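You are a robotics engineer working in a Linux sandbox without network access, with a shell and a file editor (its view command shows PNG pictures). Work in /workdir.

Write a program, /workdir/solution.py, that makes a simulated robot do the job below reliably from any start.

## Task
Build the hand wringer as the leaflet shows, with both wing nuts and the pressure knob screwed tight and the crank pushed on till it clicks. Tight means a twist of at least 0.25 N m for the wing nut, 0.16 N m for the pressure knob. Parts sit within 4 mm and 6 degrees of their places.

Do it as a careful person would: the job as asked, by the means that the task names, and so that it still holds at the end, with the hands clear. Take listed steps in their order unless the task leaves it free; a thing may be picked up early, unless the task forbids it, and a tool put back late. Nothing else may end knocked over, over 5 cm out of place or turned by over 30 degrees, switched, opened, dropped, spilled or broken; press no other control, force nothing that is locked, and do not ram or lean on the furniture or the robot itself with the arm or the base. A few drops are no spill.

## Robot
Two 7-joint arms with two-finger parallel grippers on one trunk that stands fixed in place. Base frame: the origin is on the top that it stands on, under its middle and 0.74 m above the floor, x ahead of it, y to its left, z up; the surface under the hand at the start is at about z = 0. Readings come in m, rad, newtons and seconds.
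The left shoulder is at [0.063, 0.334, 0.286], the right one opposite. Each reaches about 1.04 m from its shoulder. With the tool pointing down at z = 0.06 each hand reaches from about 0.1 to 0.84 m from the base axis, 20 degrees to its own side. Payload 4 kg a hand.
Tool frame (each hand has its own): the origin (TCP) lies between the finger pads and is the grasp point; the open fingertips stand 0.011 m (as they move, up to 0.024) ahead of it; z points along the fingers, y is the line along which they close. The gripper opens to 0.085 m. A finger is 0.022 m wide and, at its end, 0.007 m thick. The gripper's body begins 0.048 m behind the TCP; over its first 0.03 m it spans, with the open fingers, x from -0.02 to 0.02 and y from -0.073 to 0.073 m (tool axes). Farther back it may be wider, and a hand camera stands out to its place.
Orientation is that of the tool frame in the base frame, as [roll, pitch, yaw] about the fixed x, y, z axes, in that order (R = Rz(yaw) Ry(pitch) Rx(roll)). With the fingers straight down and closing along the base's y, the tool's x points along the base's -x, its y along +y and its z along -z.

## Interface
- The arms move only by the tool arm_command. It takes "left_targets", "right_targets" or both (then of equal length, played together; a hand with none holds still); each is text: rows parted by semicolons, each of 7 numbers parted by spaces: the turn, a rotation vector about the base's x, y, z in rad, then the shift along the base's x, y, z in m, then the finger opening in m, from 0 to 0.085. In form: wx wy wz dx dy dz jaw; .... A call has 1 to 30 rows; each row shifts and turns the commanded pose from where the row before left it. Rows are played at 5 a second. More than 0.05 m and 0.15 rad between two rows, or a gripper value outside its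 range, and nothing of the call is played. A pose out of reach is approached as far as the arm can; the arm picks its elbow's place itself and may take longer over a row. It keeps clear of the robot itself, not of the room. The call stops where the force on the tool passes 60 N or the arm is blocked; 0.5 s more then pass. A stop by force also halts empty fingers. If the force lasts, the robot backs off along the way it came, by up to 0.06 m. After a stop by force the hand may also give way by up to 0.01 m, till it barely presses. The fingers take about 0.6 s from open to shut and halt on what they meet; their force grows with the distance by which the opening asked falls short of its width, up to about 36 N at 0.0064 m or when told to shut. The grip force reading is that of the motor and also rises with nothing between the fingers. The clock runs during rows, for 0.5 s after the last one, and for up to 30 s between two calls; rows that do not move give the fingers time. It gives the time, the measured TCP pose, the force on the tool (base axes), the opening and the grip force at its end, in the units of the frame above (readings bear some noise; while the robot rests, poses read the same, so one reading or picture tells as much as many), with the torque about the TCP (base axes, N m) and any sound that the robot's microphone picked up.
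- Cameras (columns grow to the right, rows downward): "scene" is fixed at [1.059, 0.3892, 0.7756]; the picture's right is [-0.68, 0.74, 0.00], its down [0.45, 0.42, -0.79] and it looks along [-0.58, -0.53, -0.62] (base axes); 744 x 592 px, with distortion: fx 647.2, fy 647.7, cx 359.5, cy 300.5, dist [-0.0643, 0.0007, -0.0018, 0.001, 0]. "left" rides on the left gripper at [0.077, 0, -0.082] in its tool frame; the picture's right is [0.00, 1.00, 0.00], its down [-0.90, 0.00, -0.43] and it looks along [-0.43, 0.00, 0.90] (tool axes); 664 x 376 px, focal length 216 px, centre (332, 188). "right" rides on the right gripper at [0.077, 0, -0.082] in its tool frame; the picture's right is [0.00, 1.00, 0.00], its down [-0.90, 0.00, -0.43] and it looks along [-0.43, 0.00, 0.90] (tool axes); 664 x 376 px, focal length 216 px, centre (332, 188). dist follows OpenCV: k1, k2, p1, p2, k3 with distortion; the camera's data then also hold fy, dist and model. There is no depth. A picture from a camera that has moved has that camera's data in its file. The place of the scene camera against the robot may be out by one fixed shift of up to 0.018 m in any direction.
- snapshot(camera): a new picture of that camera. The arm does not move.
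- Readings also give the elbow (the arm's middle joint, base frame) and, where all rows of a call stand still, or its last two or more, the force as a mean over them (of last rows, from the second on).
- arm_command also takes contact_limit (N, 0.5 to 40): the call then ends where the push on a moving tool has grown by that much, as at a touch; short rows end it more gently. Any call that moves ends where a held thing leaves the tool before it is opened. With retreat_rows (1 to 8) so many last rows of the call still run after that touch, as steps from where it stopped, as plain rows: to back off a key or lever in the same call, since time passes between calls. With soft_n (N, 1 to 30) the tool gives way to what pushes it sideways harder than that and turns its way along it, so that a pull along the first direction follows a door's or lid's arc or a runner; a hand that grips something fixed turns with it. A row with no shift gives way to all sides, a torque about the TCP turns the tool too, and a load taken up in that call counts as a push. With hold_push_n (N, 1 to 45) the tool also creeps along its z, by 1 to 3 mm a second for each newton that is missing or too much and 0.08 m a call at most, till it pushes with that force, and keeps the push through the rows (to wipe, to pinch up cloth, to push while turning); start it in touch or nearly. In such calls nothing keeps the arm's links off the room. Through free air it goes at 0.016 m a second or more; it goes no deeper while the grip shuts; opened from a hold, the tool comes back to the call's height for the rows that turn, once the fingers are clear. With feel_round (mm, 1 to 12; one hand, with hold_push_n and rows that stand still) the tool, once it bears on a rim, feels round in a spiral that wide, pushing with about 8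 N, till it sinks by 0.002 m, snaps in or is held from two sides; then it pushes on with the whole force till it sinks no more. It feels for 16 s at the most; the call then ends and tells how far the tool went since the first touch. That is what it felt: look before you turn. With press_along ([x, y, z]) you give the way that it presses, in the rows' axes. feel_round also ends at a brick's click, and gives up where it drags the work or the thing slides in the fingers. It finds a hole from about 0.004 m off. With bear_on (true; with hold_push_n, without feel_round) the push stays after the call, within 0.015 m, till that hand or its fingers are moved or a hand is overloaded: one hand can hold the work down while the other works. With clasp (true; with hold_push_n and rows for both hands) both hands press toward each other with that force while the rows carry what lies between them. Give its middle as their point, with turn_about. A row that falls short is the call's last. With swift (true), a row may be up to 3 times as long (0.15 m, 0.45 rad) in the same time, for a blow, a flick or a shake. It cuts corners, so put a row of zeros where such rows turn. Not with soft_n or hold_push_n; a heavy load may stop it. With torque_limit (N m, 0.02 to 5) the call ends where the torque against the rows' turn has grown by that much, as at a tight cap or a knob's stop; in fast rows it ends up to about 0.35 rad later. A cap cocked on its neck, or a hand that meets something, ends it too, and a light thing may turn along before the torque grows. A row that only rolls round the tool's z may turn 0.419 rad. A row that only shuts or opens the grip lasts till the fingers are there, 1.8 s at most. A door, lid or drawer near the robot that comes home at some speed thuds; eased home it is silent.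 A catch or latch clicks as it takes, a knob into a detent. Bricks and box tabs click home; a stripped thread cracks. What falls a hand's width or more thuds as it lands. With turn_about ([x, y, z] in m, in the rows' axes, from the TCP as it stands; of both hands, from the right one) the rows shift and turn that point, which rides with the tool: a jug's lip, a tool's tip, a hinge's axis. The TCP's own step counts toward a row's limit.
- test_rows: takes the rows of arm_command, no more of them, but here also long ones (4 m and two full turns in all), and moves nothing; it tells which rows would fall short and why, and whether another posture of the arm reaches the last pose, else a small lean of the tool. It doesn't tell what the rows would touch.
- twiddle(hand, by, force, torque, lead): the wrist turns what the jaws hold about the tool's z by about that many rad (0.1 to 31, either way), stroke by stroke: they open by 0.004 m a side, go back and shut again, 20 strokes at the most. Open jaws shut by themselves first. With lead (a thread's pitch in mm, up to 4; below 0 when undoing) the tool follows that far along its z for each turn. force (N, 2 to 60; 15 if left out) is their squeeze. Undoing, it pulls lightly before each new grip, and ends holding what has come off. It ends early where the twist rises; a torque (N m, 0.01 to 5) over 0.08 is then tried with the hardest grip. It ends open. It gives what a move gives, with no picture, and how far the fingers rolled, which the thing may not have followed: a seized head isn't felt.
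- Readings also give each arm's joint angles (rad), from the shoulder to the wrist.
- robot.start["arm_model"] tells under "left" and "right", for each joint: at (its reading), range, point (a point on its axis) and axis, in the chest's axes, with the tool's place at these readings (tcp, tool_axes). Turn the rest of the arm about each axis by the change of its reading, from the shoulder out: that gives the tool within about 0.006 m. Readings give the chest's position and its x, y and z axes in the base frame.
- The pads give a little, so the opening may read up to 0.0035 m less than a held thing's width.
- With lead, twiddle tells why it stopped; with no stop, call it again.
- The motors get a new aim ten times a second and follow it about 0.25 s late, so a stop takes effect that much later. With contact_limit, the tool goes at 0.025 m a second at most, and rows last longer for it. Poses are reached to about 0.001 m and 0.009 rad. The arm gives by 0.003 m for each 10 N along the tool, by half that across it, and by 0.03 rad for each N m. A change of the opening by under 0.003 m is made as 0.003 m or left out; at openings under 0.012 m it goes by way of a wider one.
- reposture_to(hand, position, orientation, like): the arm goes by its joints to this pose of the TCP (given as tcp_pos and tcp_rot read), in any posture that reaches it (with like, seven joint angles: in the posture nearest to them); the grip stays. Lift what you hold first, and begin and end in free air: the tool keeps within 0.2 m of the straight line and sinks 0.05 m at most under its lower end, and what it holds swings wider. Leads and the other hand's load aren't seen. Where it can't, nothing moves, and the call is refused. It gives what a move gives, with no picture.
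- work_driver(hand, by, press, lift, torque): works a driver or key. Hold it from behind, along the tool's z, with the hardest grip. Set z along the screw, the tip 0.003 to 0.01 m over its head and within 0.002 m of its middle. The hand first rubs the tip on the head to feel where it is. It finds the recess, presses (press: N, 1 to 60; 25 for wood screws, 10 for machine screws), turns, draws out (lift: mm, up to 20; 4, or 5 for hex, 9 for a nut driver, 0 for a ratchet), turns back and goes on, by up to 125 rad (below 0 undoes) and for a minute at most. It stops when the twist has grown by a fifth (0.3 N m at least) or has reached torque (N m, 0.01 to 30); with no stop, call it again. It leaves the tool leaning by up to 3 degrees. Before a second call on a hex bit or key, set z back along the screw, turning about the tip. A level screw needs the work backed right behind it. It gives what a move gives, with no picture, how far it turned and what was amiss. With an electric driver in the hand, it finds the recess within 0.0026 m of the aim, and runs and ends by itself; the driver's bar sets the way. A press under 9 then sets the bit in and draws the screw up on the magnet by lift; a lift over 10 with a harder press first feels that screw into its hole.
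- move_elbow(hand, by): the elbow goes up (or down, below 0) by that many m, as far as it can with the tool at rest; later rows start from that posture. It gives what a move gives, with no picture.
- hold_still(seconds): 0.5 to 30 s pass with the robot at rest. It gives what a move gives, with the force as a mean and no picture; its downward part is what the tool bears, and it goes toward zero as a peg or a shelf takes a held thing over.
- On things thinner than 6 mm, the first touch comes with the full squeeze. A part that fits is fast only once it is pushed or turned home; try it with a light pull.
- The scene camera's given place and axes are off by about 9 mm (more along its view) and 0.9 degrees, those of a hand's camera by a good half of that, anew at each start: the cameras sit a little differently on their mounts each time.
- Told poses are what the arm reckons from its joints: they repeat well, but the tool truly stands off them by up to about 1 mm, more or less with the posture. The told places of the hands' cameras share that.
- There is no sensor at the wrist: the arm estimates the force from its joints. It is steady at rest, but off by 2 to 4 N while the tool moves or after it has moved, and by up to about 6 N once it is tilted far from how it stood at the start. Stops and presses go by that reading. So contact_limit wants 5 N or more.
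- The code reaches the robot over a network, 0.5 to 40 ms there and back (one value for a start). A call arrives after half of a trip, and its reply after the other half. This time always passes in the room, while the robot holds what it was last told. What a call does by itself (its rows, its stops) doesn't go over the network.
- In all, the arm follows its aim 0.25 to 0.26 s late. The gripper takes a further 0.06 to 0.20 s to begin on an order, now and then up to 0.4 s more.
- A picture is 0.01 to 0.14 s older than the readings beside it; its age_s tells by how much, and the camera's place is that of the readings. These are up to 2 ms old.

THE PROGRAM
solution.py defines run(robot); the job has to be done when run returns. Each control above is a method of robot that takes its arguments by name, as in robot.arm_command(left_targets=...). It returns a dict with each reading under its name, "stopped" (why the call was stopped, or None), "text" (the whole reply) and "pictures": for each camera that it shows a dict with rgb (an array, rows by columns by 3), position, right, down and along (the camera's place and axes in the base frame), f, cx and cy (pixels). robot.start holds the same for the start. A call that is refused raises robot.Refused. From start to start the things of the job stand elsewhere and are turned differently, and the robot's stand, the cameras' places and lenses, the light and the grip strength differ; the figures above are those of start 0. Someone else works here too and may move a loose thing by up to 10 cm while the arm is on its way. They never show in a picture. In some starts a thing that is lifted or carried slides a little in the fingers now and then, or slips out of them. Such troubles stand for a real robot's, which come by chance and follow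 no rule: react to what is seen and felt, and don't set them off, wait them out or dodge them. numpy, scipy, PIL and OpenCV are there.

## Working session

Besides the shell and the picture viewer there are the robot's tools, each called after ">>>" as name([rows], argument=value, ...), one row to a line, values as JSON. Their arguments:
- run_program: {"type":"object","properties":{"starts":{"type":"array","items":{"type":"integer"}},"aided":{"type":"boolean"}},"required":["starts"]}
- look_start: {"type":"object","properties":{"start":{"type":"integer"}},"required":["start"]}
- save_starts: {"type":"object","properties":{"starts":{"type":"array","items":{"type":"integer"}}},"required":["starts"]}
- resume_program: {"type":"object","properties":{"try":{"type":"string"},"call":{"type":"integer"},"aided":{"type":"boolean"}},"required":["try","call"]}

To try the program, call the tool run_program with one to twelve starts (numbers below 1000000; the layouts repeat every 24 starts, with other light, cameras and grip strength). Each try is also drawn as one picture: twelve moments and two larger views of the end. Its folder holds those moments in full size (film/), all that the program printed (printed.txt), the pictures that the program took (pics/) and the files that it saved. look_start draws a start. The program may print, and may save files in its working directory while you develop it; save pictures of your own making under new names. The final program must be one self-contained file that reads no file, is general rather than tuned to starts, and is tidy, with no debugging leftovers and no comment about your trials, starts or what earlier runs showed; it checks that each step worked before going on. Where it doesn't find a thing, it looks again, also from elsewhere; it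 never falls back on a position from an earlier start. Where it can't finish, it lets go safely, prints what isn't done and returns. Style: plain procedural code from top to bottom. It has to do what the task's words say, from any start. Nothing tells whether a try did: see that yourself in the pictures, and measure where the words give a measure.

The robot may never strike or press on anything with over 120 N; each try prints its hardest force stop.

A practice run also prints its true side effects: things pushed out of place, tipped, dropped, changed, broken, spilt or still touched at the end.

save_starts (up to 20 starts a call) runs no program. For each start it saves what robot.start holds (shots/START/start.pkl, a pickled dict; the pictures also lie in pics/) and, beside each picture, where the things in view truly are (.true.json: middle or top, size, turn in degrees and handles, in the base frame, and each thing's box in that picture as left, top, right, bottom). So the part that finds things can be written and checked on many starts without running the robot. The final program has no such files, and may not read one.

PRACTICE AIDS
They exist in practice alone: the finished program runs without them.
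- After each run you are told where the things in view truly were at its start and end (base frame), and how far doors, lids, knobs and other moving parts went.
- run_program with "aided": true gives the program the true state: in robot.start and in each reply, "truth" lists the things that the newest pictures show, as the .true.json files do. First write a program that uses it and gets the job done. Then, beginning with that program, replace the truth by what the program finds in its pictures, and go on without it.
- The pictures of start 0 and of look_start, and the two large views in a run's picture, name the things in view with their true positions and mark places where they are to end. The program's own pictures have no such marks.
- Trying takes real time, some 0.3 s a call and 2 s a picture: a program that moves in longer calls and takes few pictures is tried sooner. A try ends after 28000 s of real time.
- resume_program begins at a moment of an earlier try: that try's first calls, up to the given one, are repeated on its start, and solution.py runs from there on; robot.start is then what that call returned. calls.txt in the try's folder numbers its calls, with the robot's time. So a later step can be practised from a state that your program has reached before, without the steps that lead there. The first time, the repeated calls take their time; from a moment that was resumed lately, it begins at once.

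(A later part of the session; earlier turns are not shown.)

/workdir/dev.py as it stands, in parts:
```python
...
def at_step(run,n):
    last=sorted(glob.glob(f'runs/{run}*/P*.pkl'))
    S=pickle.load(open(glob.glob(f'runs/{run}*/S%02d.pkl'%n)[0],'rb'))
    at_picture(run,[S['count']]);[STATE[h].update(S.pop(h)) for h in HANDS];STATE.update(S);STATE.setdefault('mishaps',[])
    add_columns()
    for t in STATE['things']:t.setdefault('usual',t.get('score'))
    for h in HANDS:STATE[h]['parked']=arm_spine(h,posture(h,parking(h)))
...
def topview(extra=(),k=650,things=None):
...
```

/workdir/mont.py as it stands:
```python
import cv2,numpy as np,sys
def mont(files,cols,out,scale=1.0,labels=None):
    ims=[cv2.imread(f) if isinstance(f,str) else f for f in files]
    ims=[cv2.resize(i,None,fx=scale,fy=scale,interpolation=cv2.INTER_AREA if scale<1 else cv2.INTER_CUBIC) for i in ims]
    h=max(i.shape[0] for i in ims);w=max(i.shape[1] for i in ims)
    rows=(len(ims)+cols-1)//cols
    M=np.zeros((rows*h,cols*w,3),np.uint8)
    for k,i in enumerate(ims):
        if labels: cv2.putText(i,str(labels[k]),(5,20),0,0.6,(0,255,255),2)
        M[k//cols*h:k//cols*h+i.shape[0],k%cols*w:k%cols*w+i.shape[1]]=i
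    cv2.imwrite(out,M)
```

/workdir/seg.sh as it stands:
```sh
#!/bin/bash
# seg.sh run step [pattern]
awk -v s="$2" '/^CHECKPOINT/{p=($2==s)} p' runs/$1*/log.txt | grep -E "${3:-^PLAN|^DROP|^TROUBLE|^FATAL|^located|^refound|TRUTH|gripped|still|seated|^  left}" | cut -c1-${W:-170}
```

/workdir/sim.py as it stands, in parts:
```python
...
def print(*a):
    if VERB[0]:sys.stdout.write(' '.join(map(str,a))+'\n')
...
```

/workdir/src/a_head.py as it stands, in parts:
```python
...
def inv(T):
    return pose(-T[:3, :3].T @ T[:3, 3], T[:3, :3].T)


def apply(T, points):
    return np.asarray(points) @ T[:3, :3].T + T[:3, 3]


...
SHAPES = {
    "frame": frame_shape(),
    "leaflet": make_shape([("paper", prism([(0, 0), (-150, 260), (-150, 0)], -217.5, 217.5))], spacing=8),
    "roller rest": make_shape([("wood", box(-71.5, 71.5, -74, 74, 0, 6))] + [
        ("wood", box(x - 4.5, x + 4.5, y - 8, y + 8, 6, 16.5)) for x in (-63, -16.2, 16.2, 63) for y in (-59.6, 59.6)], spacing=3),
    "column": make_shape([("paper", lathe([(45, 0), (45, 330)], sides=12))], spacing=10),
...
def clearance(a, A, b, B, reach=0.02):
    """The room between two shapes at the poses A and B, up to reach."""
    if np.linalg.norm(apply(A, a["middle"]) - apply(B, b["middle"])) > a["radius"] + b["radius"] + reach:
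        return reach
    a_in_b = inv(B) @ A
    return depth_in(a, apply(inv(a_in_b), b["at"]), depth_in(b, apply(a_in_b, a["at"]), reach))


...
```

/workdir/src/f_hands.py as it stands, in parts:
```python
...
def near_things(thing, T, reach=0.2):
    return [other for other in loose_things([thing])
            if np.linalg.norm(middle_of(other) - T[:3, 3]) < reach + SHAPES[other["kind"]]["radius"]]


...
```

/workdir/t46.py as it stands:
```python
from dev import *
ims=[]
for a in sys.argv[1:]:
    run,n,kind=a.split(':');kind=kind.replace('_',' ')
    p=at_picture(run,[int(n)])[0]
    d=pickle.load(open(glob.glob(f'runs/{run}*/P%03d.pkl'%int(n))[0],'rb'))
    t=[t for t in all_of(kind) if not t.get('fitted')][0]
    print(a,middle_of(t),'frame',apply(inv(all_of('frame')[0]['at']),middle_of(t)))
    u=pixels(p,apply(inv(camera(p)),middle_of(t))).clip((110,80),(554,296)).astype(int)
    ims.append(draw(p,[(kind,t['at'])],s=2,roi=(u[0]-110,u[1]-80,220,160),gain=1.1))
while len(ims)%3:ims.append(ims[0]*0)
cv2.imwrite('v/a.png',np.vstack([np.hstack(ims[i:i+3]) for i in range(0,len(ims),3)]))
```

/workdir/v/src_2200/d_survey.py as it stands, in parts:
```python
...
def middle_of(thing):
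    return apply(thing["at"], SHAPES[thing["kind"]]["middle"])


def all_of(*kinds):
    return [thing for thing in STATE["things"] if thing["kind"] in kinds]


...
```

```bash
cd /workdir; ./seg.sh 036_start142 9 '^PLAN|^plan|^DROP|^TROUBLE|^FATAL|^located|^refound|TRUTH|gripped|still|seated|^  left|^DRAG' | tail -32; echo; ./seg.sh 036_start142 10 '^PLAN|^plan|^DROP|^TROUBLE|^FATAL|^located|^refound|TRUTH|gripped|still|seated|^  left|^DRAG' | tail
```

```text
refound wing nut 1.63 moved [-1.375  0.585  0.143] 2.4 low 0.1
refound washer 1.73 moved [  5.749  -7.222 -16.048] 0.7 low -0.0
refound rack 1.28 moved [ 37.212 -11.252  -0.038] 49.5 low -0.0
plan washer 32 4
PLAN washer [('right', 1.2, 0.0), ('right', 2.8, 0.004)]  [ 0.  0. -1.] [ 0.     0.    20.977] 
refound washer 2.06 moved [ 0.167 -0.06  -5.991] 0.8 low 0.0
  TRUTH 160 est-true [-1.305  0.366  0.349] yaw 0.9 17.0 tilt 0 true in frame [103.47  209.608   0.55 ]
  gripped washer 3.6 of 22.2 0.8
refound feed board 2.39 moved [-1.896  0.993 -0.969] 0.2 low -0.8
refound pressure knob 1.72 moved [ 1.514  0.474 -0.885] 0.7 low 10.4
refound wing nut 1.83 moved [-1.311 -0.063 -0.318] 2.2 low -0.6
refound wing nut 2.35 moved [-0.57   0.829 -0.905] 1.1 low -0.2
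plan washer 24 32
PLAN washer [('right', 1.2, 0.0), ('right', 0.1, 0.0)] light [ 0.  0. -1.] [ 0.     0.    26.277] 
refound washer 2.00 moved [ 0.122 -0.273  0.211] 1.3 low 0.1
  TRUTH 164 est-true [-1.183  1.093  0.56 ] yaw 0.1 16.0 tilt 0 true in frame [103.476 208.608   0.552]
  gripped washer 20.4 of 22.2 0.4
refound feed board 2.44 moved [-2.234  1.124 -0.294] 179.9 low 0.1
refound pressure knob 1.67 moved [ 1.301  0.693 -0.986] 0.9 low 10.3
refound wing nut 2.06 moved [-0.912  0.721 -0.956] 1.0 low -0.2
plan washer 24 32
PLAN washer [('left', 1.1, 0.0), ('left', 0.0, 0.0)] light [ 0.  0. -1.] [ 0.     0.    26.277] 
refound washer 2.01 moved [-0.625  0.606 -0.453] 0.3 low -0.2
  TRUTH 168 est-true [-0.808  0.699  0.25 ] yaw 0.3 23.0 tilt 0 true in frame [102.47  209.602   0.551]
  gripped washer 20.4 of 22.2 1.6
TROUBLE the washer slipped out of the fingers
located washer flat False best 1 0.67 first -0.31
located washer flat False best 6 0.75 first -22.23
refound wing nut 1.83 moved [-1.226  0.761 -0.262] 2.0 low -0.4
plan washer 0 32
DRAG washer None
FATAL no grip was found that moves the washer

plan washer 0 32
DRAG washer None
FATAL no grip was found that moves the washer
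```

```bash
cd /workdir; cat src/d_survey.py | sed -n 150,303p; cat src/d_tumble.py
```

```text
    if not views:
        return {"kind": kind, "at": rough, "score": 0.0}
    if shape["radius"] < 0.06:
        poses = [T for floor in floors_under(kind, middle) for T in rest_poses(kind, middle, floor, 16)]
    else:
        poses = [shift(z=floor - lowest(shape, rough)) @ about(middle, turn(Z, half + yaw)) @ rough
                 for floor in floors_under(kind, middle) for half in (0, 180) for yaw in (-4, -2, 0, 2, 4)]
    starts = []
    for _, T in match(kind, poses, views, blockers, 0.012):
        if len(starts) < 4 and all(angle(T, other) > 20 or distance(T, other) > 0.004 for other in starts):
            starts.append(T)
    return max((judge(kind, T, views, blockers) for T in starts + [rough]), key=lambda thing: thing["score"])


def judge(kind, start, views, blockers):
    """Fits a pose to the pictures and scores it by colours, outline and edges."""
    shape = SHAPES[kind]
    tip, sink = (0.04, 0.001) if shape["radius"] < 0.06 else (0.002, 0.0004)
    T, share = fit_pose(kind, start, views, blockers, (0.004, 0.004, sink, tip, tip, 0.15), (3, 2, 2, 1.5))
    afloat = max(0.0, abs(lowest(shape, T) - lowest(shape, start)) - 0.002)
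    score = match(kind, [T], views, blockers, 0)[0][0] + share - 50 * afloat
    log("    judge", kind, apply(T, SHAPES[kind]["middle"]), T[2, :3], "%.0f" % heading_of(T[:3, 0]), "score %.2f share %.2f" % (score, share))  # DEV
    return {"kind": kind, "at": T, "score": score}


def overlap(a, b):
    """Whether two findings claim the same piece of the top."""
    return (np.linalg.norm((middle_of(a) - middle_of(b))[:2]) < 0.014
            or clearance(SHAPES[a["kind"]], a["at"], SHAPES[b["kind"]], b["at"], 0.001) < -0.005)


def print_map(picture):
    """Above 0 where the picture shows printed paper, below 0 where it doesn't, and 0 where a hand is in the way."""
    free = open_view(picture, [])
    paper = cv2.blur(colour_shares(picture["tones"], {"paper"})["paper"] * free, (5, 5))
    paper = cv2.morphologyEx(paper, cv2.MORPH_CLOSE, np.ones((45, 45)))
    ink = free * (cv2.morphologyEx(picture["tones"][..., 2], cv2.MORPH_BLACKHAT, np.ones((21, 21))) > 0.4)
    return np.pad((np.minimum(2 * paper, 15 * cv2.blur(ink, (61, 61))).clip(0, 1) - 0.5) * free, 1)


def find_leaflet(pictures, frame):
    """Finds the leaflet on its stand: roughly by its print, then by its outline and edges."""
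    shape = SHAPES["leaflet"]
    sheet = [(-0.15 * up, y, 0.26 * up) for up in np.linspace(0.05, 0.95, 7) for y in np.linspace(-0.21, 0.21, 22)]
    views = [(picture, print_map(picture)) for picture in pictures]

    def most_printed(poses):
        points, merits = np.array([apply(T, sheet) for T in poses]), 0
        for picture, printed in views:
            spots = pixels(picture, apply(inv(camera(picture)), points)) + 1
            spots = spots.clip(0, np.subtract(printed.shape[::-1], 1)).astype(int)
            merits = merits + printed[spots[..., 1], spots[..., 0]].sum(1)
        return poses[merits.argmax()]

    def best_fit(poses):
        return max((fit_pose("leaflet", T, pictures, [frame], (0.02, 0.02, 1e-4, 1e-4, 1e-4, 0.05), (12, 8, 5, 3, 2))
                    for T in poses), key=lambda pair: pair[1])

    T = most_printed([frame["at"] @ shift(x, y) for x, y in itertools.product(np.arange(-0.7, 0.7, 0.03), repeat=2)])
    T = best_fit(about(apply(T, shape["middle"]), turn(Z, 180 * (T[:3, 0] @ frame["at"][:3, 0] < 0))) @ T
                 for T in sweep("leaflet", pictures, apply(T, shape["middle"]), 0.2, [frame], 5))[0]
    T = most_printed([T @ shift(y=slide) for slide in np.arange(-0.2, 0.2, 0.005)])
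    T, share = best_fit(T @ shift(y=slide) for slide in (-0.03, -0.015, 0, 0.015, 0.03))
    return {"kind": "leaflet", "at": T, "score": share}


def find_rack(pictures, blockers):
    """Finds the rack under the two washers."""
    first, second = (middle_of(washer) for washer in all_of("washer"))
    found = []
    for a, b in ((first, second), (second, first)):
        T = pose((a + b) * (0.5, 0.5, 0)) @ turn(Z, heading_of(b - a) - 90) @ shift(y=0.03515)
        views = best_views(pictures, "rack", T, blockers, 4)
        found += [judge("rack", T, views, blockers)] if views else []
    rack = max(found, key=lambda thing: thing["score"])
    return {**rack, "usual": rack["score"]}


COUNTS = ({"top bar": 1, "lower roller": 1, "upper roller": 1, "leaf spring": 1, "drip pan": 1, "feed board": 1},
          {"lower bearing": 2, "upper bearing": 2, "washer": 2, "wing nut": 2, "pressure knob": 1, "crank": 1})


def take_stock(pictures, least):
    """Finds the parts that aren't known yet in the pictures, the long ones first, if they score at least so much."""
    frame = all_of("frame")[0]
    for counts in COUNTS:
        blockers = screens()
        found = []
        for kind, count in counts.items():
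            if len(all_of(kind)) < count:
                places = sweep(kind, pictures, apply(frame["at"], (0.05, 0, 0)), 0.66, blockers, count + 2)
                found += [examine(kind, T, pictures, blockers) for T in places]
        for thing in sorted(found, key=lambda thing: -thing["score"]):
            log("  found", thing["kind"], middle_of(thing), "%.2f" % thing["score"])  # DEV
            if (len(all_of(thing["kind"])) < counts[thing["kind"]] and thing["score"] > least
                    and not any(overlap(thing, other) for other in STATE["things"])):
                STATE["things"].append({**thing, "usual": thing["score"]})


def outline_top():
    """Notes how far the top is known to go: it bears the middles of all things."""
    STATE["top"] = ConvexHull([middle_of(thing)[:2] for thing in STATE["things"]]).equations


def map_the_top():
    """Finds the frame, the leaflet, every part and what the parts lie on."""
    pictures = survey()
    frame = all_of("frame")[0]
    STATE["things"].append(find_leaflet([p for p in pictures if p["hand"] == "right"], frame))
    STATE["floor"] = 0.05
    for least, far in ((1.15, 0.3), (1, 0.24), (0.8, None)):
        take_stock(pictures, least)
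        missing = [kind for counts in COUNTS for kind, count in counts.items() if len(all_of(kind)) < count]
        if not missing:
            break
        log("TROUBLE missing", missing)  # DEV
        if not far:
            raise RuntimeError("not found: " + ", ".join(missing))
        pictures += look_closer(frame["at"], far)
    STATE["things"].append(find_rack(pictures, all_of("frame", "leaflet")))
    lower, upper = (thing["at"] for thing in all_of("lower roller") + all_of("upper roller"))
    STATE["things"].append({"kind": "roller rest", "usual": 1.2,
                            "at": pose((lower + upper)[:3, 3] * (0.5, 0.5, 0)) @ turn(Z, heading_of(lower[:3, 0]))})
    outline_top()


def level(thing):
    """Takes the noise out of the pose of a thing that lies flat."""
    kind, middle = thing["kind"], middle_of(thing)
    for (down, _), likeness in itertools.product(RESTS[kind], likenesses(kind)[:2]):
        now = (thing["at"] @ likeness)[:3, :3] @ down
        if between(now, -Z) < (8 if kind == "washer" else 3):
            thing["at"] = about(middle, turn_onto(now, -Z)) @ thing["at"]
            break
    if kind == "washer":
        thing["at"] = shift(z=max(0, -lowest(SHAPES[kind], thing["at"]))) @ thing["at"]


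def refind(thing, pictures, reach, doubt=0.7):
    """Seeks a thing within reach of where it was, asking for this share of its usual score; tells whether it was found."""
    kind, blockers = thing["kind"], screens(thing)
    places = [thing["at"]] if lowest(SHAPES[kind], thing["at"]) < 0.03 else []
    for T in sweep(kind, pictures, middle_of(thing), reach, blockers, 2) if pictures else ():
        if not places or np.linalg.norm((apply(T, SHAPES[kind]["middle"]) - middle_of(thing))[:2]) > 0.008:
            places.append(T)
    found = [examine(kind, T, pictures, blockers) for T in places]
    found = [one for one in found if one["score"] > doubt * min(thing["usual"], 1.8)
             and not any(overlap(one, other) for other in blockers)]
    if found:
        best = max(found, key=lambda one: one["score"] - np.linalg.norm(middle_of(one) - middle_of(thing)))
        log("refound", kind, "%.2f" % best["score"], "moved", (middle_of(best) - middle_of(thing)) / MM, "%.1f" % angle(best["at"], thing["at"]), "low %.1f" % (lowest(SHAPES[kind], best["at"]) / MM))  # DEV
        thing.update(best, lost=False, place=None)
        level(thing)
    return bool(found)


# ---------------------------------------------------------------- finding a part that lies anyhow

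def expected_view(picture, things):
    """The depth and the colour that each pixel would have if there were only the hands, these things and the top."""
    size = picture["rgb"].shape[:2]
    rays = np.dstack([*np.indices(size)[::-1], np.ones(size)]) @ np.linalg.inv(picture["lens"]).T
    depths, colours = np.full(size, 9, np.float32), np.full(size, "wood", "U8")
    for shape, T in picture["hands"] + models(things):
        C = inv(T) @ camera(picture)
        for faces, corners, colour in zip(shape["planes"], shape["corners"], shape["colours"]):
            covered, points = np.zeros(size, np.uint8), apply(inv(C), corners)
            if points[:, 2].max() > 0.01:
                fill(covered, pixels(picture, points), 1)
            where = np.nonzero(covered)
            rate = rays[where] @ (faces[:, :3] @ C[:3, :3]).T
            depth = np.where(rate < 0, (faces[:, :3] @ C[:3, 3] + faces[:, 3]) / -rate.clip(None, -1e-9), 0).max(1)
            nearer = depth < depths[where]
            where = where[0][nearer], where[1][nearer]
            depths[where], colours[where] = depth[nearer], colour
    return depths, colours


def evidence(kind, picture, things):
    """For each pixel, the depth of what is known there, and how much its tone speaks for each piece of a part."""
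    depths, colours = expected_view(picture, things)
    odds = colour_odds(picture["tones"])
    theirs = sum(odds[colour] * (cv2.dilate(np.float32(colours == colour), np.ones((3, 3)))
                                 + 0.1 * (colour not in SHAPES[kind]["colours"])) for colour in odds)
    ours = np.array([odds[colour] for colour in SHAPES[kind]["colours"]])
    gains = (ours - theirs) / (ours + theirs + 1) * (colours != "paper")
    return depths, np.pad((gains + gains.max(0))[:, 1:-1, 1:-1] / 2, ((0, 0), (1, 1), (1, 1)))


def gains_at(picture, depths, gains, points, pieces):
    """The evidence at points, given in the camera's frame, for these pieces; it is nil where they would be hidden."""
    spots = np.rint(pixels(picture, points)).astype(int)
    index = np.ravel_multi_index((spots[..., 1], spots[..., 0]), depths.shape, "clip")
    return gains.take(index + pieces * depths.size) * (points[..., 2] < depths.take(index) + 0.002)


@functools.cache
def skin(kind):
    """Points spread evenly over a part's surface, about its middle; their outward directions and their pieces; many
    directions, and which of the points show from each of them."""
    shape, chance = SHAPES[kind], np.random.default_rng(0)
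    hulls = [ConvexHull(corners) for corners in shape["corners"]]
    triangles = np.vstack([hull.points[hull.simplices] for hull in hulls])
    areas = np.linalg.norm(np.cross(*(triangles[:, k] - triangles[:, 0] for k in (1, 2))), axis=1)
    picks = chance.choice(len(areas), 3000, p=areas / areas.sum())
    points = np.einsum("nk,nkj->nj", chance.dirichlet((1, 1, 1), len(picks)), triangles[picks])
    normals = np.vstack([hull.equations[:, :3] for hull in hulls])[picks]
    pieces = np.repeat(np.arange(len(hulls)), [len(hull.simplices) for hull in hulls])[picks]
    gaps, kept = np.array([depth_in(shape, point[None], 0.1) for point in points + 0.0002 * normals]) * 1e6, []
    for _ in range(240):
        kept.append(gaps.argmax())
        gaps = np.minimum(gaps, np.linalg.norm(points - points[kept[-1]], axis=1))
    sides = unit(chance.normal(size=(600, 3)))
    shows = np.array([~hidden(shape, points[kept], shape["middle"] + 0.4 * side) for side in sides])
    return points[kept] - shape["middle"], normals[kept], pieces[kept], sides, shows


def covered(kind, views, turns, middles, count=240):
    """The evidence that a part would cover at each of these poses, and how much of it would show."""
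    points, normals, pieces, sides, shows = skin(kind)
    gained, shown = 0, 0
    for picture, C, depths, gains in views:
        axes, places = (C[:3, :3] @ turns.as_matrix()).transpose(0, 2, 1), apply(C, middles)
        local = points[:count] @ axes + places[:, None]
        area = (-np.einsum("ijk,ijk->ij", local, normals[:count] @ axes)).clip(0) / local[..., 2].clip(0.1) ** 3
        area *= shows[(np.einsum("ijk,ik->ij", axes, places) @ sides.T).argmin(1), :count]
        gain = gains_at(picture, depths, gains, local, pieces[:count])
        gained, shown = gained + np.mean(area * gain, 1), shown + np.mean(area * (gain != 0), 1)
    return gained, shown


def likely_poses(kind, views, middle, reach):
    """A few different poses within reach of middle at which a part covers the most evidence, the best first."""
    shape, points, chance = SHAPES[kind], skin(kind)[0], np.random.default_rng(0)
    levers = np.linalg.norm(np.cross(points[:, None], np.eye(3)), axis=2).max(0)
    spots = chance.uniform((-reach, -reach, 0), (reach, reach, 0.22), (int(4e6 * reach), 3)) + middle * (1, 1, 0)
    outside = beyond_top(spots)
    spots = spots[outside < max(0.15, outside.min() + 0.1)]
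    merits = np.max([sum(gains_at(picture, depths, gains, apply(C, spots), piece) for picture, C, depths, gains in views)
                     for piece in np.unique(shape["colours"], return_index=True)[1]], 0)
    turns = Rotation.from_quat(chance.normal(size=(12000, 4)))
    middles = chance.choice(spots[merits >= merits.max() - 0.5 * abs(merits.max())], len(turns))
    middles -= turns.apply(chance.choice(points, len(turns)))
    for count, step in zip(np.geomspace(800, 60, 30).astype(int), np.geomspace(0.008, 0.0007, 30)):
        scores = covered(kind, views, turns, middles, min(24000 // count, 240))[0].reshape(8, -1)
        best = scores.argmax(0) * scores.shape[1] + np.arange(scores.shape[1])
        best = np.tile(best[scores.max(0).argsort()[::-1][:count]], 8)
        noise = chance.normal(0, step, (len(best), 6)) * (np.arange(len(best)) >= count)[:, None]
        turns, middles = turns[best] * Rotation.from_rotvec(noise[:, 3:] / levers), middles[best] + 0.6 * noise[:, :3]
    poses = []
    for place, axes in zip(middles[:count], turns.as_matrix()):
        T = pose(place, axes) @ pose(-shape["middle"])
        if len(poses) < 8 and all(np.abs(apply(T - other @ likeness, shape["box"])).max() > 0.006
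                                  for other in poses for likeness in likenesses(kind)):
            poses.append(T)
    return poses + [T @ about(shape["middle"] + points.mean(0), turn(axis, 180)) for T in poses[:2] for axis in (X, Y, Z)]


def way_out(thing):
    """The place of a part that lies among other things, with a straight way on which it comes free of them."""
    shape, things, axes = SHAPES[thing["kind"]], loose_things([thing]), all_of("frame")[0]["at"][:3, :3]
    for way in unit(np.array([Z, Z + X, Z - X, Z + Y, Z - Y, Z + 4 * X, Z - 4 * X]) @ axes.T):
        for rise in np.arange(0.01, 0.2, 0.01):
            T = pose(rise * way) @ thing["at"]
            if not is_clear(shape, T, -0.002, things):
                break
            if rise > 0.035 and is_clear(shape, T, 0.008, things):
                return place_at(thing["at"], rise, way)
    return place_at(thing["at"])


def locate(thing, pictures, reach):
    """Seeks a part within reach of where it was, lying flat or on or against other things; tells whether it was found."""
    kind, shape, things, before = thing["kind"], SHAPES[thing["kind"]], loose_things([thing]), dict(thing)
    flat = refind(thing, pictures, reach)
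    if not pictures or flat and thing["score"] > 0.95 * min(thing["usual"], 1.8):
        return flat
    views = [(picture, inv(camera(picture)), *evidence(kind, picture, things)) for picture in pictures]
    spread = np.array([0.003] * 3 + [min(0.003 / shape["radius"], 0.15)] * 3)
    fits = [fit_pose(kind, thing["at"], pictures, things, spread / 20, (2, 1.5))] if flat else []
    fits += [fit_pose(kind, T, pictures, things, spread, (4, 3, 2, 2, 1.5))
             for T in [thing["at"], *thing.get("bound for", []), *likely_poses(kind, views, middle_of(before), reach)]]
    poses, merits = (np.array(values) for values in zip(*fits))
    gained, shown = covered(kind, views, Rotation.from_matrix(poses[:, :3, :3]), poses[:, :3] @ np.r_[shape["middle"], 1])
    cover = gained / (shown[gained.argmax()] + 1e-9) * (kind != "feed board")
    merits += np.where(merits > 0.48, cover.clip(0.12), cover)
    merits += 0.06 * (poses[:, 2, 2] * before["at"][2, 2] - 1) * (shape["radius"] > 0.06 and "roller" not in kind)
    merits -= [0.15 * (lowest(shape, T) < -0.003 or not is_clear(shape, T, -0.003, things)
                       or lowest(shape, T) > 0.005 and is_clear(shape, T, 0.005, things)) for T in poses]
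    merits[0] += 0.12 * (flat and lowest(shape, poses[0]) < 0.012)
    for i in merits.argsort()[::-1][:5]: log("    tumbled", i, apply(poses[i], shape["middle"]), poses[i][2, :3], "%.0f" % heading_of(poses[i][:3, 0]), "share %.2f cover %.2f merit %.2f" % (fits[i][1], cover[i], merits[i]))  # DEV
    log("located", kind, "flat", flat, "best", merits.argmax(), "%.2f" % merits.max(), "first %.2f" % merits[0])  # DEV
    if merits.max() < (0.35 if kind == "feed board" else 0.6) or flat and merits.argmax() == 0:
        return flat
    thing.update(at=poses[merits.argmax()], lost=False)
    thing["place"] = way_out(thing)
    return True
```

```bash
cd /workdir; cat > t56.py <<'E'
from dev import *
run,n,kind=sys.argv[1],int(sys.argv[2]),sys.argv[3].replace('_',' ')
at_step(run,n)
t=[t for t in all_of(kind) if not t.get('fitted')][0]
F=all_of('frame')[0]['at']
print(t['at'],middle_of(t),apply(inv(F),middle_of(t)),t.get('place'))
for o in near_things(t,t['at'],0.08):print(o['kind'],middle_of(o),clearance(SHAPES[kind],t['at'],SHAPES[o['kind']],o['at'],0.1))
cv2.imwrite('v/b.png',topview())
E
python3 t56.py 036_start142 10 washer; python3 t46.py 036_start142:178:washer 036_start142:180:washer 036_start142:182:washer; cat runs/036_start142/printed.txt; ls runs/036_start142 | grep -v '^[PFS]'
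```

```text
[[-0.331 -0.196  0.923  0.17 ]
 [ 0.919 -0.289  0.268 -0.306]
 [ 0.215  0.937  0.276  0.144]
 [ 0.     0.     0.     1.   ]] [ 0.171 -0.305  0.145] [-0.003 -0.066  0.145] {'poses': [(0.0, array([[-0.331, -0.196,  0.923,  0.17 ],
       [ 0.919, -0.289,  0.268, -0.306],
       [ 0.215,  0.937,  0.276,  0.144],
       [ 0.   ,  0.   ,  0.   ,  1.   ]]))], 'at': array([[-0.331, -0.196,  0.923,  0.17 ],
       [ 0.919, -0.289,  0.268, -0.306],
       [ 0.215,  0.937,  0.276,  0.144],
       [ 0.   ,  0.   ,  0.   ,  1.   ]]), 'rise': np.float64(0.05), 'way': array([ 0.97 , -0.006,  0.243]), 'short': 0.0, 'use': None, 'on': ()}
mast [0.  0.  0.4] 0.1
column [ 0.062 -0.335  0.165] 0.05402206323193208
frame [ 0.187 -0.239  0.097] 0.02296650466998519
top bar [ 0.173 -0.239  0.176] 0.009644376058845373
upper roller [ 0.173 -0.239  0.118] -0.0038654705305360276
leaf spring [ 0.175 -0.239  0.147] -0.0018457080877781126
lower roller [ 0.175 -0.223  0.078] 0.03344626159740653
drip pan [ 0.174 -0.24   0.026] 0.08418871209082607
upper bearing [ 0.174 -0.351  0.126] 0.016430393703528334
lower bearing [ 0.173 -0.351  0.068] 0.04835636160006183
036_start142:178:washer [ 0.192 -0.352  0.178] frame [ 0.019 -0.112  0.178]
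036_start142:180:washer [ 0.171 -0.305  0.145] frame [-0.003 -0.066  0.145]
036_start142:182:washer [ 0.171 -0.305  0.145] frame [-0.003 -0.066  0.145]
Trying again: the drip pan slipped out of the fingers.
Trying again: the upper roller slipped out of the fingers.
Trying again: the upper bearing slipped out of the fingers.
FATAL the upper bearing wasn't found again
Trying again: the leaf spring slipped out of the fingers.
Trying again: the top bar slipped out of the fingers.
Trying again: the washer slipped out of the fingers.
Trying again: the washer slipped out of the fingers.
FATAL no grip was found that moves the washer
FATAL no grip was found that moves the washer
calls.txt
film
film.png
log.txt
pics
printed.txt
solution.py
```

View /workdir/v/a.png

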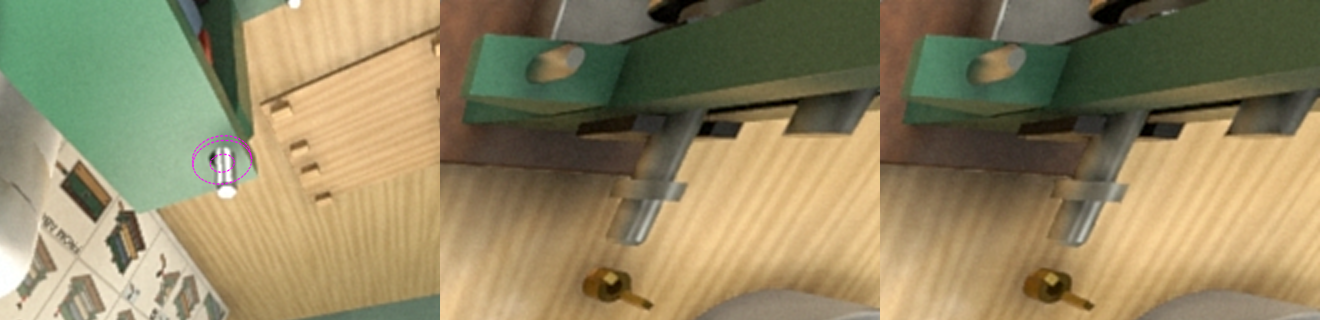

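```bash
cd /workdir; awk '/^picture 168/{p=1} /^CHECKPOINT 10/{p=0} p' runs/036_start142/log.txt | grep -v 'judge\|^    fit' | cut -c1-190 | head -90
```

```text
picture 168 left cam-aim [ 0.252  0.399 -0.175] cam-tcp [ 0.483  0.231 -0.317]
  sweep washer 0.91 [ 0.276 -0.032  0.001]
  sweep washer 0.42 [0.32  0.024 0.001]
refound washer 2.01 moved [-0.625  0.606 -0.453] 0.3 low -0.2
  TRUTH 168 est-true [-0.808  0.699  0.25 ] yaw 0.3 23.0 tilt 0 true in frame [102.47  209.602   0.551]
697 arm_command {} 1780.5 
    left off [-0.53   0.381  0.2  ] 0.0 q [ 0.642  0.696 -0.564  1.908  0.562  0.698  1.595] F [-0.1 -0.8  2.1] T [-0.16  0.05 -0.1 ] w 36.8
698 arm_command {'contact_limit': 10} 1783.8 
    left off [ 0.07  -0.019  2.1  ] 0.1 q [ 0.688  0.77  -0.496  1.93   0.63   0.599  1.538] F [-0.2  4.2  7.9] T [-0.52  0.12  0.05] w 36.8
699 arm_command {} 1786.1 stopped in row 1 (left hand): the held thing left the tool; the commanded pose is now the measured one
    left off [-0.03  -1.019  3.6  ] 0.1 q [ 0.684  0.771 -0.503  1.925  0.625  0.607  1.541] F [0.1 2.2 4. ] T [-0.4   0.12 -0.19] w 20.4
  gripped washer 20.4 of 22.2 1.6
700 arm_command {} 1787.2 
    left off [-0.1  0.   0.1] 0.1 q [ 0.635  0.698 -0.574  1.902  0.565  0.707  1.592] F [0.  0.4 2.6] T [-0.22  0.07 -0.06] w 20.4
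route left [array([ 0.277, -0.03 ,  0.163]), array([ 0.321, -0.043,  0.119])] [ 0.321 -0.043  0.069]
701 arm_command {} 1788.5 
    left off [ 0.4 -0.5  0.3] 0.2 q [ 0.534  0.538 -0.714  1.791  0.417  0.969  1.717] F [1.  2.3 3.9] T [-0.51  0.13 -0.09] w 20.4
702 reposture_to {'hand': 'left'} 1793.5 
    left off [-0.004 -0.036  0.066] 0.1 q [ 0.749  0.555 -0.339  1.763  0.197  0.895  0.246] F [1.2 1.8 4.6] T [-0.5   0.34 -0.09] w 20.4
703 reposture_to {'hand': 'left'} 1798.5 
    left off [-0.223 -0.052  0.423] 0.3 q [ 0.969  0.56   0.021  1.749 -0.016  0.831 -1.25 ] F [0.1 0.5 4.2] T [-0.15  0.18 -0.08] w 20.4
704 arm_command {} 1799.5 
    left off [-0.223 -0.252 -0.477] 0.3 q [ 0.969  0.651  0.021  1.794 -0.021  0.696 -1.246] F [0.8 0.4 3.6] T [-0.29  0.16 -0.03] w 20.4
TROUBLE the washer slipped out of the fingers
route left [array([ 0.321, -0.043,  0.069]), array([0.283, 0.535, 0.36 ])] [0.283 0.535 0.36 ]
705 reposture_to {'hand': 'left'} 1802.3 
    left off [ 0.133  0.232 -0.086] 0.0 q [ 0.12   0.314  0.035  1.744 -0.019  1.086 -1.016] F [2.1 0.5 4.6] T [-0.24  0.43 -0.27] w 20.4
706 reposture_to {'hand': 'left'} 1805.1 
    left off [ 0.162 -0.02  -0.224] 0.1 q [-0.6   -0.024  0.138  1.709  0.005  1.459 -0.834] F [1.  1.2 4.7] T [-0.23  0.17 -0.15] w 20.4
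707 arm_command {} 1806.2 
    right off [0.184 0.261 0.305] 0.2 q [-0.717 -0.024  0.033  1.71  -0.002  1.454 -0.817] F [ 1.2 -0.8 -2.2] T [0.15 0.27 0.08] w 85.2
route right [array([ 0.282, -0.535,  0.36 ]), array([ 0.406, -0.044,  0.181])] [ 0.406 -0.044  0.181]
708 reposture_to {'hand': 'right'} 1811.4 
    right off [0.455 0.154 0.22 ] 0.2 q [-0.155  0.241 -0.173  1.684  0.098  1.232  0.735] F [ 0.4 -1.8  0.7] T [0.12 0.1  0.07] w 85.2
709 reposture_to {'hand': 'right'} 1816.6 
    right off [ 0.149  0.31  -0.035] 0.3 q [ 0.461  0.487 -0.335  1.682  0.187  1.005  2.278] F [ 0.3 -1.7  0.2] T [0.2  0.15 0.07] w 85.2
710 snapshot {'camera': 'right'} None 
picture 169 right cam-aim [ 0.136  0.117 -0.258] cam-tcp [-0.013 -0.193 -0.223]
route right [array([ 0.406, -0.044,  0.181]), array([ 0.252, -0.058,  0.181])] [ 0.252 -0.058  0.181]
711 reposture_to {'hand': 'right'} 1822.2 
    right off [-0.041 -0.285  0.187] 0.3 q [ 0.92   0.229 -0.042  2.051  0.016  0.864  0.604] F [1.6 0.  0.3] T [0.07 0.44 0.11] w 85.2
712 snapshot {'camera': 'right'} None 
picture 170 right cam-aim [-0.197 -0.125  0.01 ] cam-tcp [-0.156  0.16  -0.177]
  sweep washer 0.56 [ 0.406 -0.072  0.001]
  sweep washer 0.44 [ 0.38  -0.2    0.001]
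route right [array([ 0.252, -0.058,  0.231]), array([ 0.247, -0.078,  0.252])] [ 0.247 -0.078  0.202]
713 arm_command {} 1823.6 
    right off [0.059 0.215 0.187] 0.2 q [ 0.909  0.152 -0.051  1.955  0.012  1.035  0.607] F [-0.5 -1.4 -0.3] T [0.2  0.12 0.16] w 85.2
714 reposture_to {'hand': 'right'} 1827.5 
    right off [0.147 0.592 0.269] 0.2 q [ 1.281 -0.154 -0.059  2.354  0.679  0.7    1.758] F [ 0.2 -1.3  0.2] T [0.05 0.08 0.34] w 85.2
715 arm_command {} 1828.5 
    right off [-0.253 -0.008 -0.031] 0.1 q [ 1.241 -0.03  -0.108  2.471  0.93   0.543  1.445] F [0.9 0.7 0.5] T [-0.11  0.18  0.39] w 85.2
716 snapshot {'camera': 'right'} None 
picture 171 right cam-aim [-0.107 -0.087 -0.178] cam-tcp [ 0.145 -0.079 -0.147]
route right [array([ 0.246, -0.078,  0.302]), array([ 0.321, -0.126,  0.252])] [ 0.321 -0.126  0.202]
717 arm_command {} 1829.9 
    right off [-0.053 -0.208 -0.131] 0.1 q [ 1.415 -0.239  0.051  2.232  0.586  0.888  1.892] F [ 1.  -0.3 -1. ] T [ 0.   -0.04  0.34] w 85.2
718 reposture_to {'hand': 'right'} 1835.2 
    right off [0.417 0.692 0.355] 0.2 q [ 0.85  -0.112  0.098  2.215 -0.044  0.916  0.291] F [ 0.5 -0.1  0.2] T [-0.01  0.26  0.11] w 85.2
719 reposture_to {'hand': 'right'} 1840.5 
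    right off [0.373 0.662 0.016] 0.1 q [ 0.382  0.026  0.234  2.196 -0.695  0.951 -1.302] F [ 0.  -0.7 -1. ] T [0.11 0.   0.14] w 85.2
720 arm_command {} 1841.5 
    right off [0.473 0.362 0.616] 0.1 q [ 0.358  0.133  0.229  2.293 -0.831  0.827 -1.096] F [ 1.5 -1.9  0.4] T [0.2  0.24 0.29] w 85.2
721 snapshot {'camera': 'right'} None 
picture 172 right cam-aim [0.366 0.026 0.62 ] cam-tcp [-0.106 -0.336  0.004]
route right [array([ 0.321, -0.126,  0.202]), array([ 0.404, -0.044,  0.202])] [ 0.404 -0.044  0.202]
722 reposture_to {'hand': 'right'} 1843.6 
    right off [-0.198  0.39   0.179] 0.1 q [ 0.412  0.447  0.096  1.749 -0.536  1.244 -0.789] F [-1.4 -1.3 -1.5] T [ 0.36 -0.07 -0.13] w 85.2
723 reposture_to {'hand': 'right'} 1845.8 
    right off [0.097 0.994 0.302] 0.2 q [ 0.501  0.768 -0.021  1.203 -0.25   1.655 -0.487] F [-0.9 -2.7  0.1] T [ 0.3   0.02 -0.39] w 85.2
724 snapshot {'camera': 'right'} None 
picture 173 right cam-aim [-0.189  1.066  0.228] cam-tcp [-0.287  0.072 -0.074]
route right [array([ 0.404, -0.044,  0.202]), array([0.322, 0.039, 0.202])] [0.322 0.039 0.202]
725 reposture_to {'hand': 'right'} 1849.3 
    right off [0.116 0.028 0.47 ] 0.1 q [ 1.089  0.792 -0.037  1.154  0.255  1.698  0.412] F [ 2.6 -1.9 -0.4] T [ 0.17  0.34 -0.43] w 85.2
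726 snapshot {'camera': 'right'} None 
picture 174 right cam-aim [ 0.13  -0.823  0.135] cam-tcp [ 0.014 -0.852 -0.335]
  sweep washer 0.91 [ 0.402 -0.136  0.001]
  sweep washer 0.33 [ 0.406 -0.072  0.001]
    tumbled 1 [ 0.192 -0.352  0.178] [-0.069 -0.015  0.998] -1 share 0.55 cover -0.01 merit 0.67
    tumbled 9 [0.45  0.046 0.201] [ 0.657 -0.675 -0.335] 75 share 0.23 cover 0.27 merit 0.35
    tumbled 6 [0.445 0.047 0.198] [0.691 0.459 0.558] -90 share 0.21 cover 0.28 merit 0.34
    tumbled 3 [0.445 0.047 0.2  ] [ 0.042  0.958 -0.285] 49 share 0.17 cover 0.31 merit 0.34
    tumbled 8 [0.454 0.043 0.201] [ 0.751 -0.623  0.217] -162 share 0.18 cover 0.29 merit 0.32
located washer flat False best 1 0.67 first -0.31
route right [array([0.322, 0.039, 0.202]), array([ 0.17 , -0.351,  0.327])] [ 0.17  -0.351  0.327]
727 reposture_to {'hand': 'right'} 1858.8 
    right off [ 0.158 -0.058  0.022] 0.2 q [ 0.255  0.024  0.049  1.684  0.042  1.571 -1.009] F [ 1.3 -0.1 -1.6] T [ 0.03  0.31 -0.1 ] w 85.2
728 reposture_to {'hand': 'right'} 1863.6 
    right off [-0.009  0.299 -0.073] 0.4 q [-0.719 -0.74   0.012  2.225 -0.187  1.436 -2.414] F [ 0.9 -0.3 -0.4] T [0.03 0.13 0.2 ] w 85.2
```

```bash
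cd /workdir; for r in runs/03[2-6]*; do awk -v r=$r '/^PLAN/{l=($0~/light/)} l&&/gripped washer/{g=$0; n=0; printf "\n%s %s |",substr(r,6),g; p=1; next} p&&/ off /{if(n<8){printf " %s",$NF}; n++} p&&/^TROUBLE|^PLAN|^DROP/{printf " %s",$1; if($1=="PLAN")p=0}' $r/log.txt; done; echo; grep -h "off.* w " runs/036_start142/log.txt | awk '{print $NF}' | sort | uniq -c | sort -rn | head -20
```

```text
036_start137   gripped washer 21.9 of 22.2 16.9 | 21.9 21.9 21.9 21.9 43.5 43.5 21.9 43.5 PLAN
036_start138   gripped washer 21.3 of 22.2 19.6 | 21.3 21.3 21.3 21.3 51.3 51.3 51.3 21.3 PLAN
036_start140   gripped washer 22.1 of 22.2 20.5 | 22.1 22.1 22.1 22.1 22.1 72.5 72.5 72.5 PLAN
036_start141   gripped washer 20.5 of 22.2 0.0 | 36.5 36.5 36.5 36.5 36.5 36.5 PLAN
036_start141   gripped washer 17.1 of 22.2 6.7 | 36.1 36.1 36.1 36.1 36.1 PLAN
036_start141   gripped washer 21.7 of 22.2 17.1 | 21.7 21.7 21.7 21.7 21.7 43.3 21.7 43.3 PLAN
036_start142   gripped washer 20.4 of 22.2 1.9 | 20.4 20.4 20.4 20.4 85.2 85.2 20.4 20.4 PLAN
036_start142   gripped washer 20.4 of 22.2 1.6 | 20.4 20.4 20.4 20.4 85.2 85.2 20.4 20.4 PLAN
036_start142   gripped washer 20.4 of 22.2 0.4 | 36.4 36.4 36.4 36.4 36.4 PLAN
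036_start142   gripped washer 20.4 of 22.2 1.6 | 20.4 20.4 20.4 20.4 20.4 TROUBLE 20.4 20.4 85.2 PLAN
036_start143   gripped washer 22.0 of 22.2 17.3 | 22.0 22.0 22.0 22.0 22.0 72.5 72.5 22.0 PLAN
036_start144   gripped washer 22.1 of 22.2 17.8 | 22.1 22.1 22.1 22.1 71.3 71.3 22.1 71.3 PLAN
036_start145   gripped washer 20.5 of 22.2 2.3 | 20.5 20.5 20.5 85.1 85.1 85.1 20.5 85.1 PLAN
    212 85.2
     74 18.0
     59 48.0
     42 32.8
     41 48.8
     36 20.4
     32 24.8
     27 43.6
     27 36.0
     26 71.6
     26 29.6
     25 51.6
     25 47.6
     22 54.4
     22 48.4
     19 84.8
     19 39.6
     17 16.8
     16 33.2
     16 25.2
```

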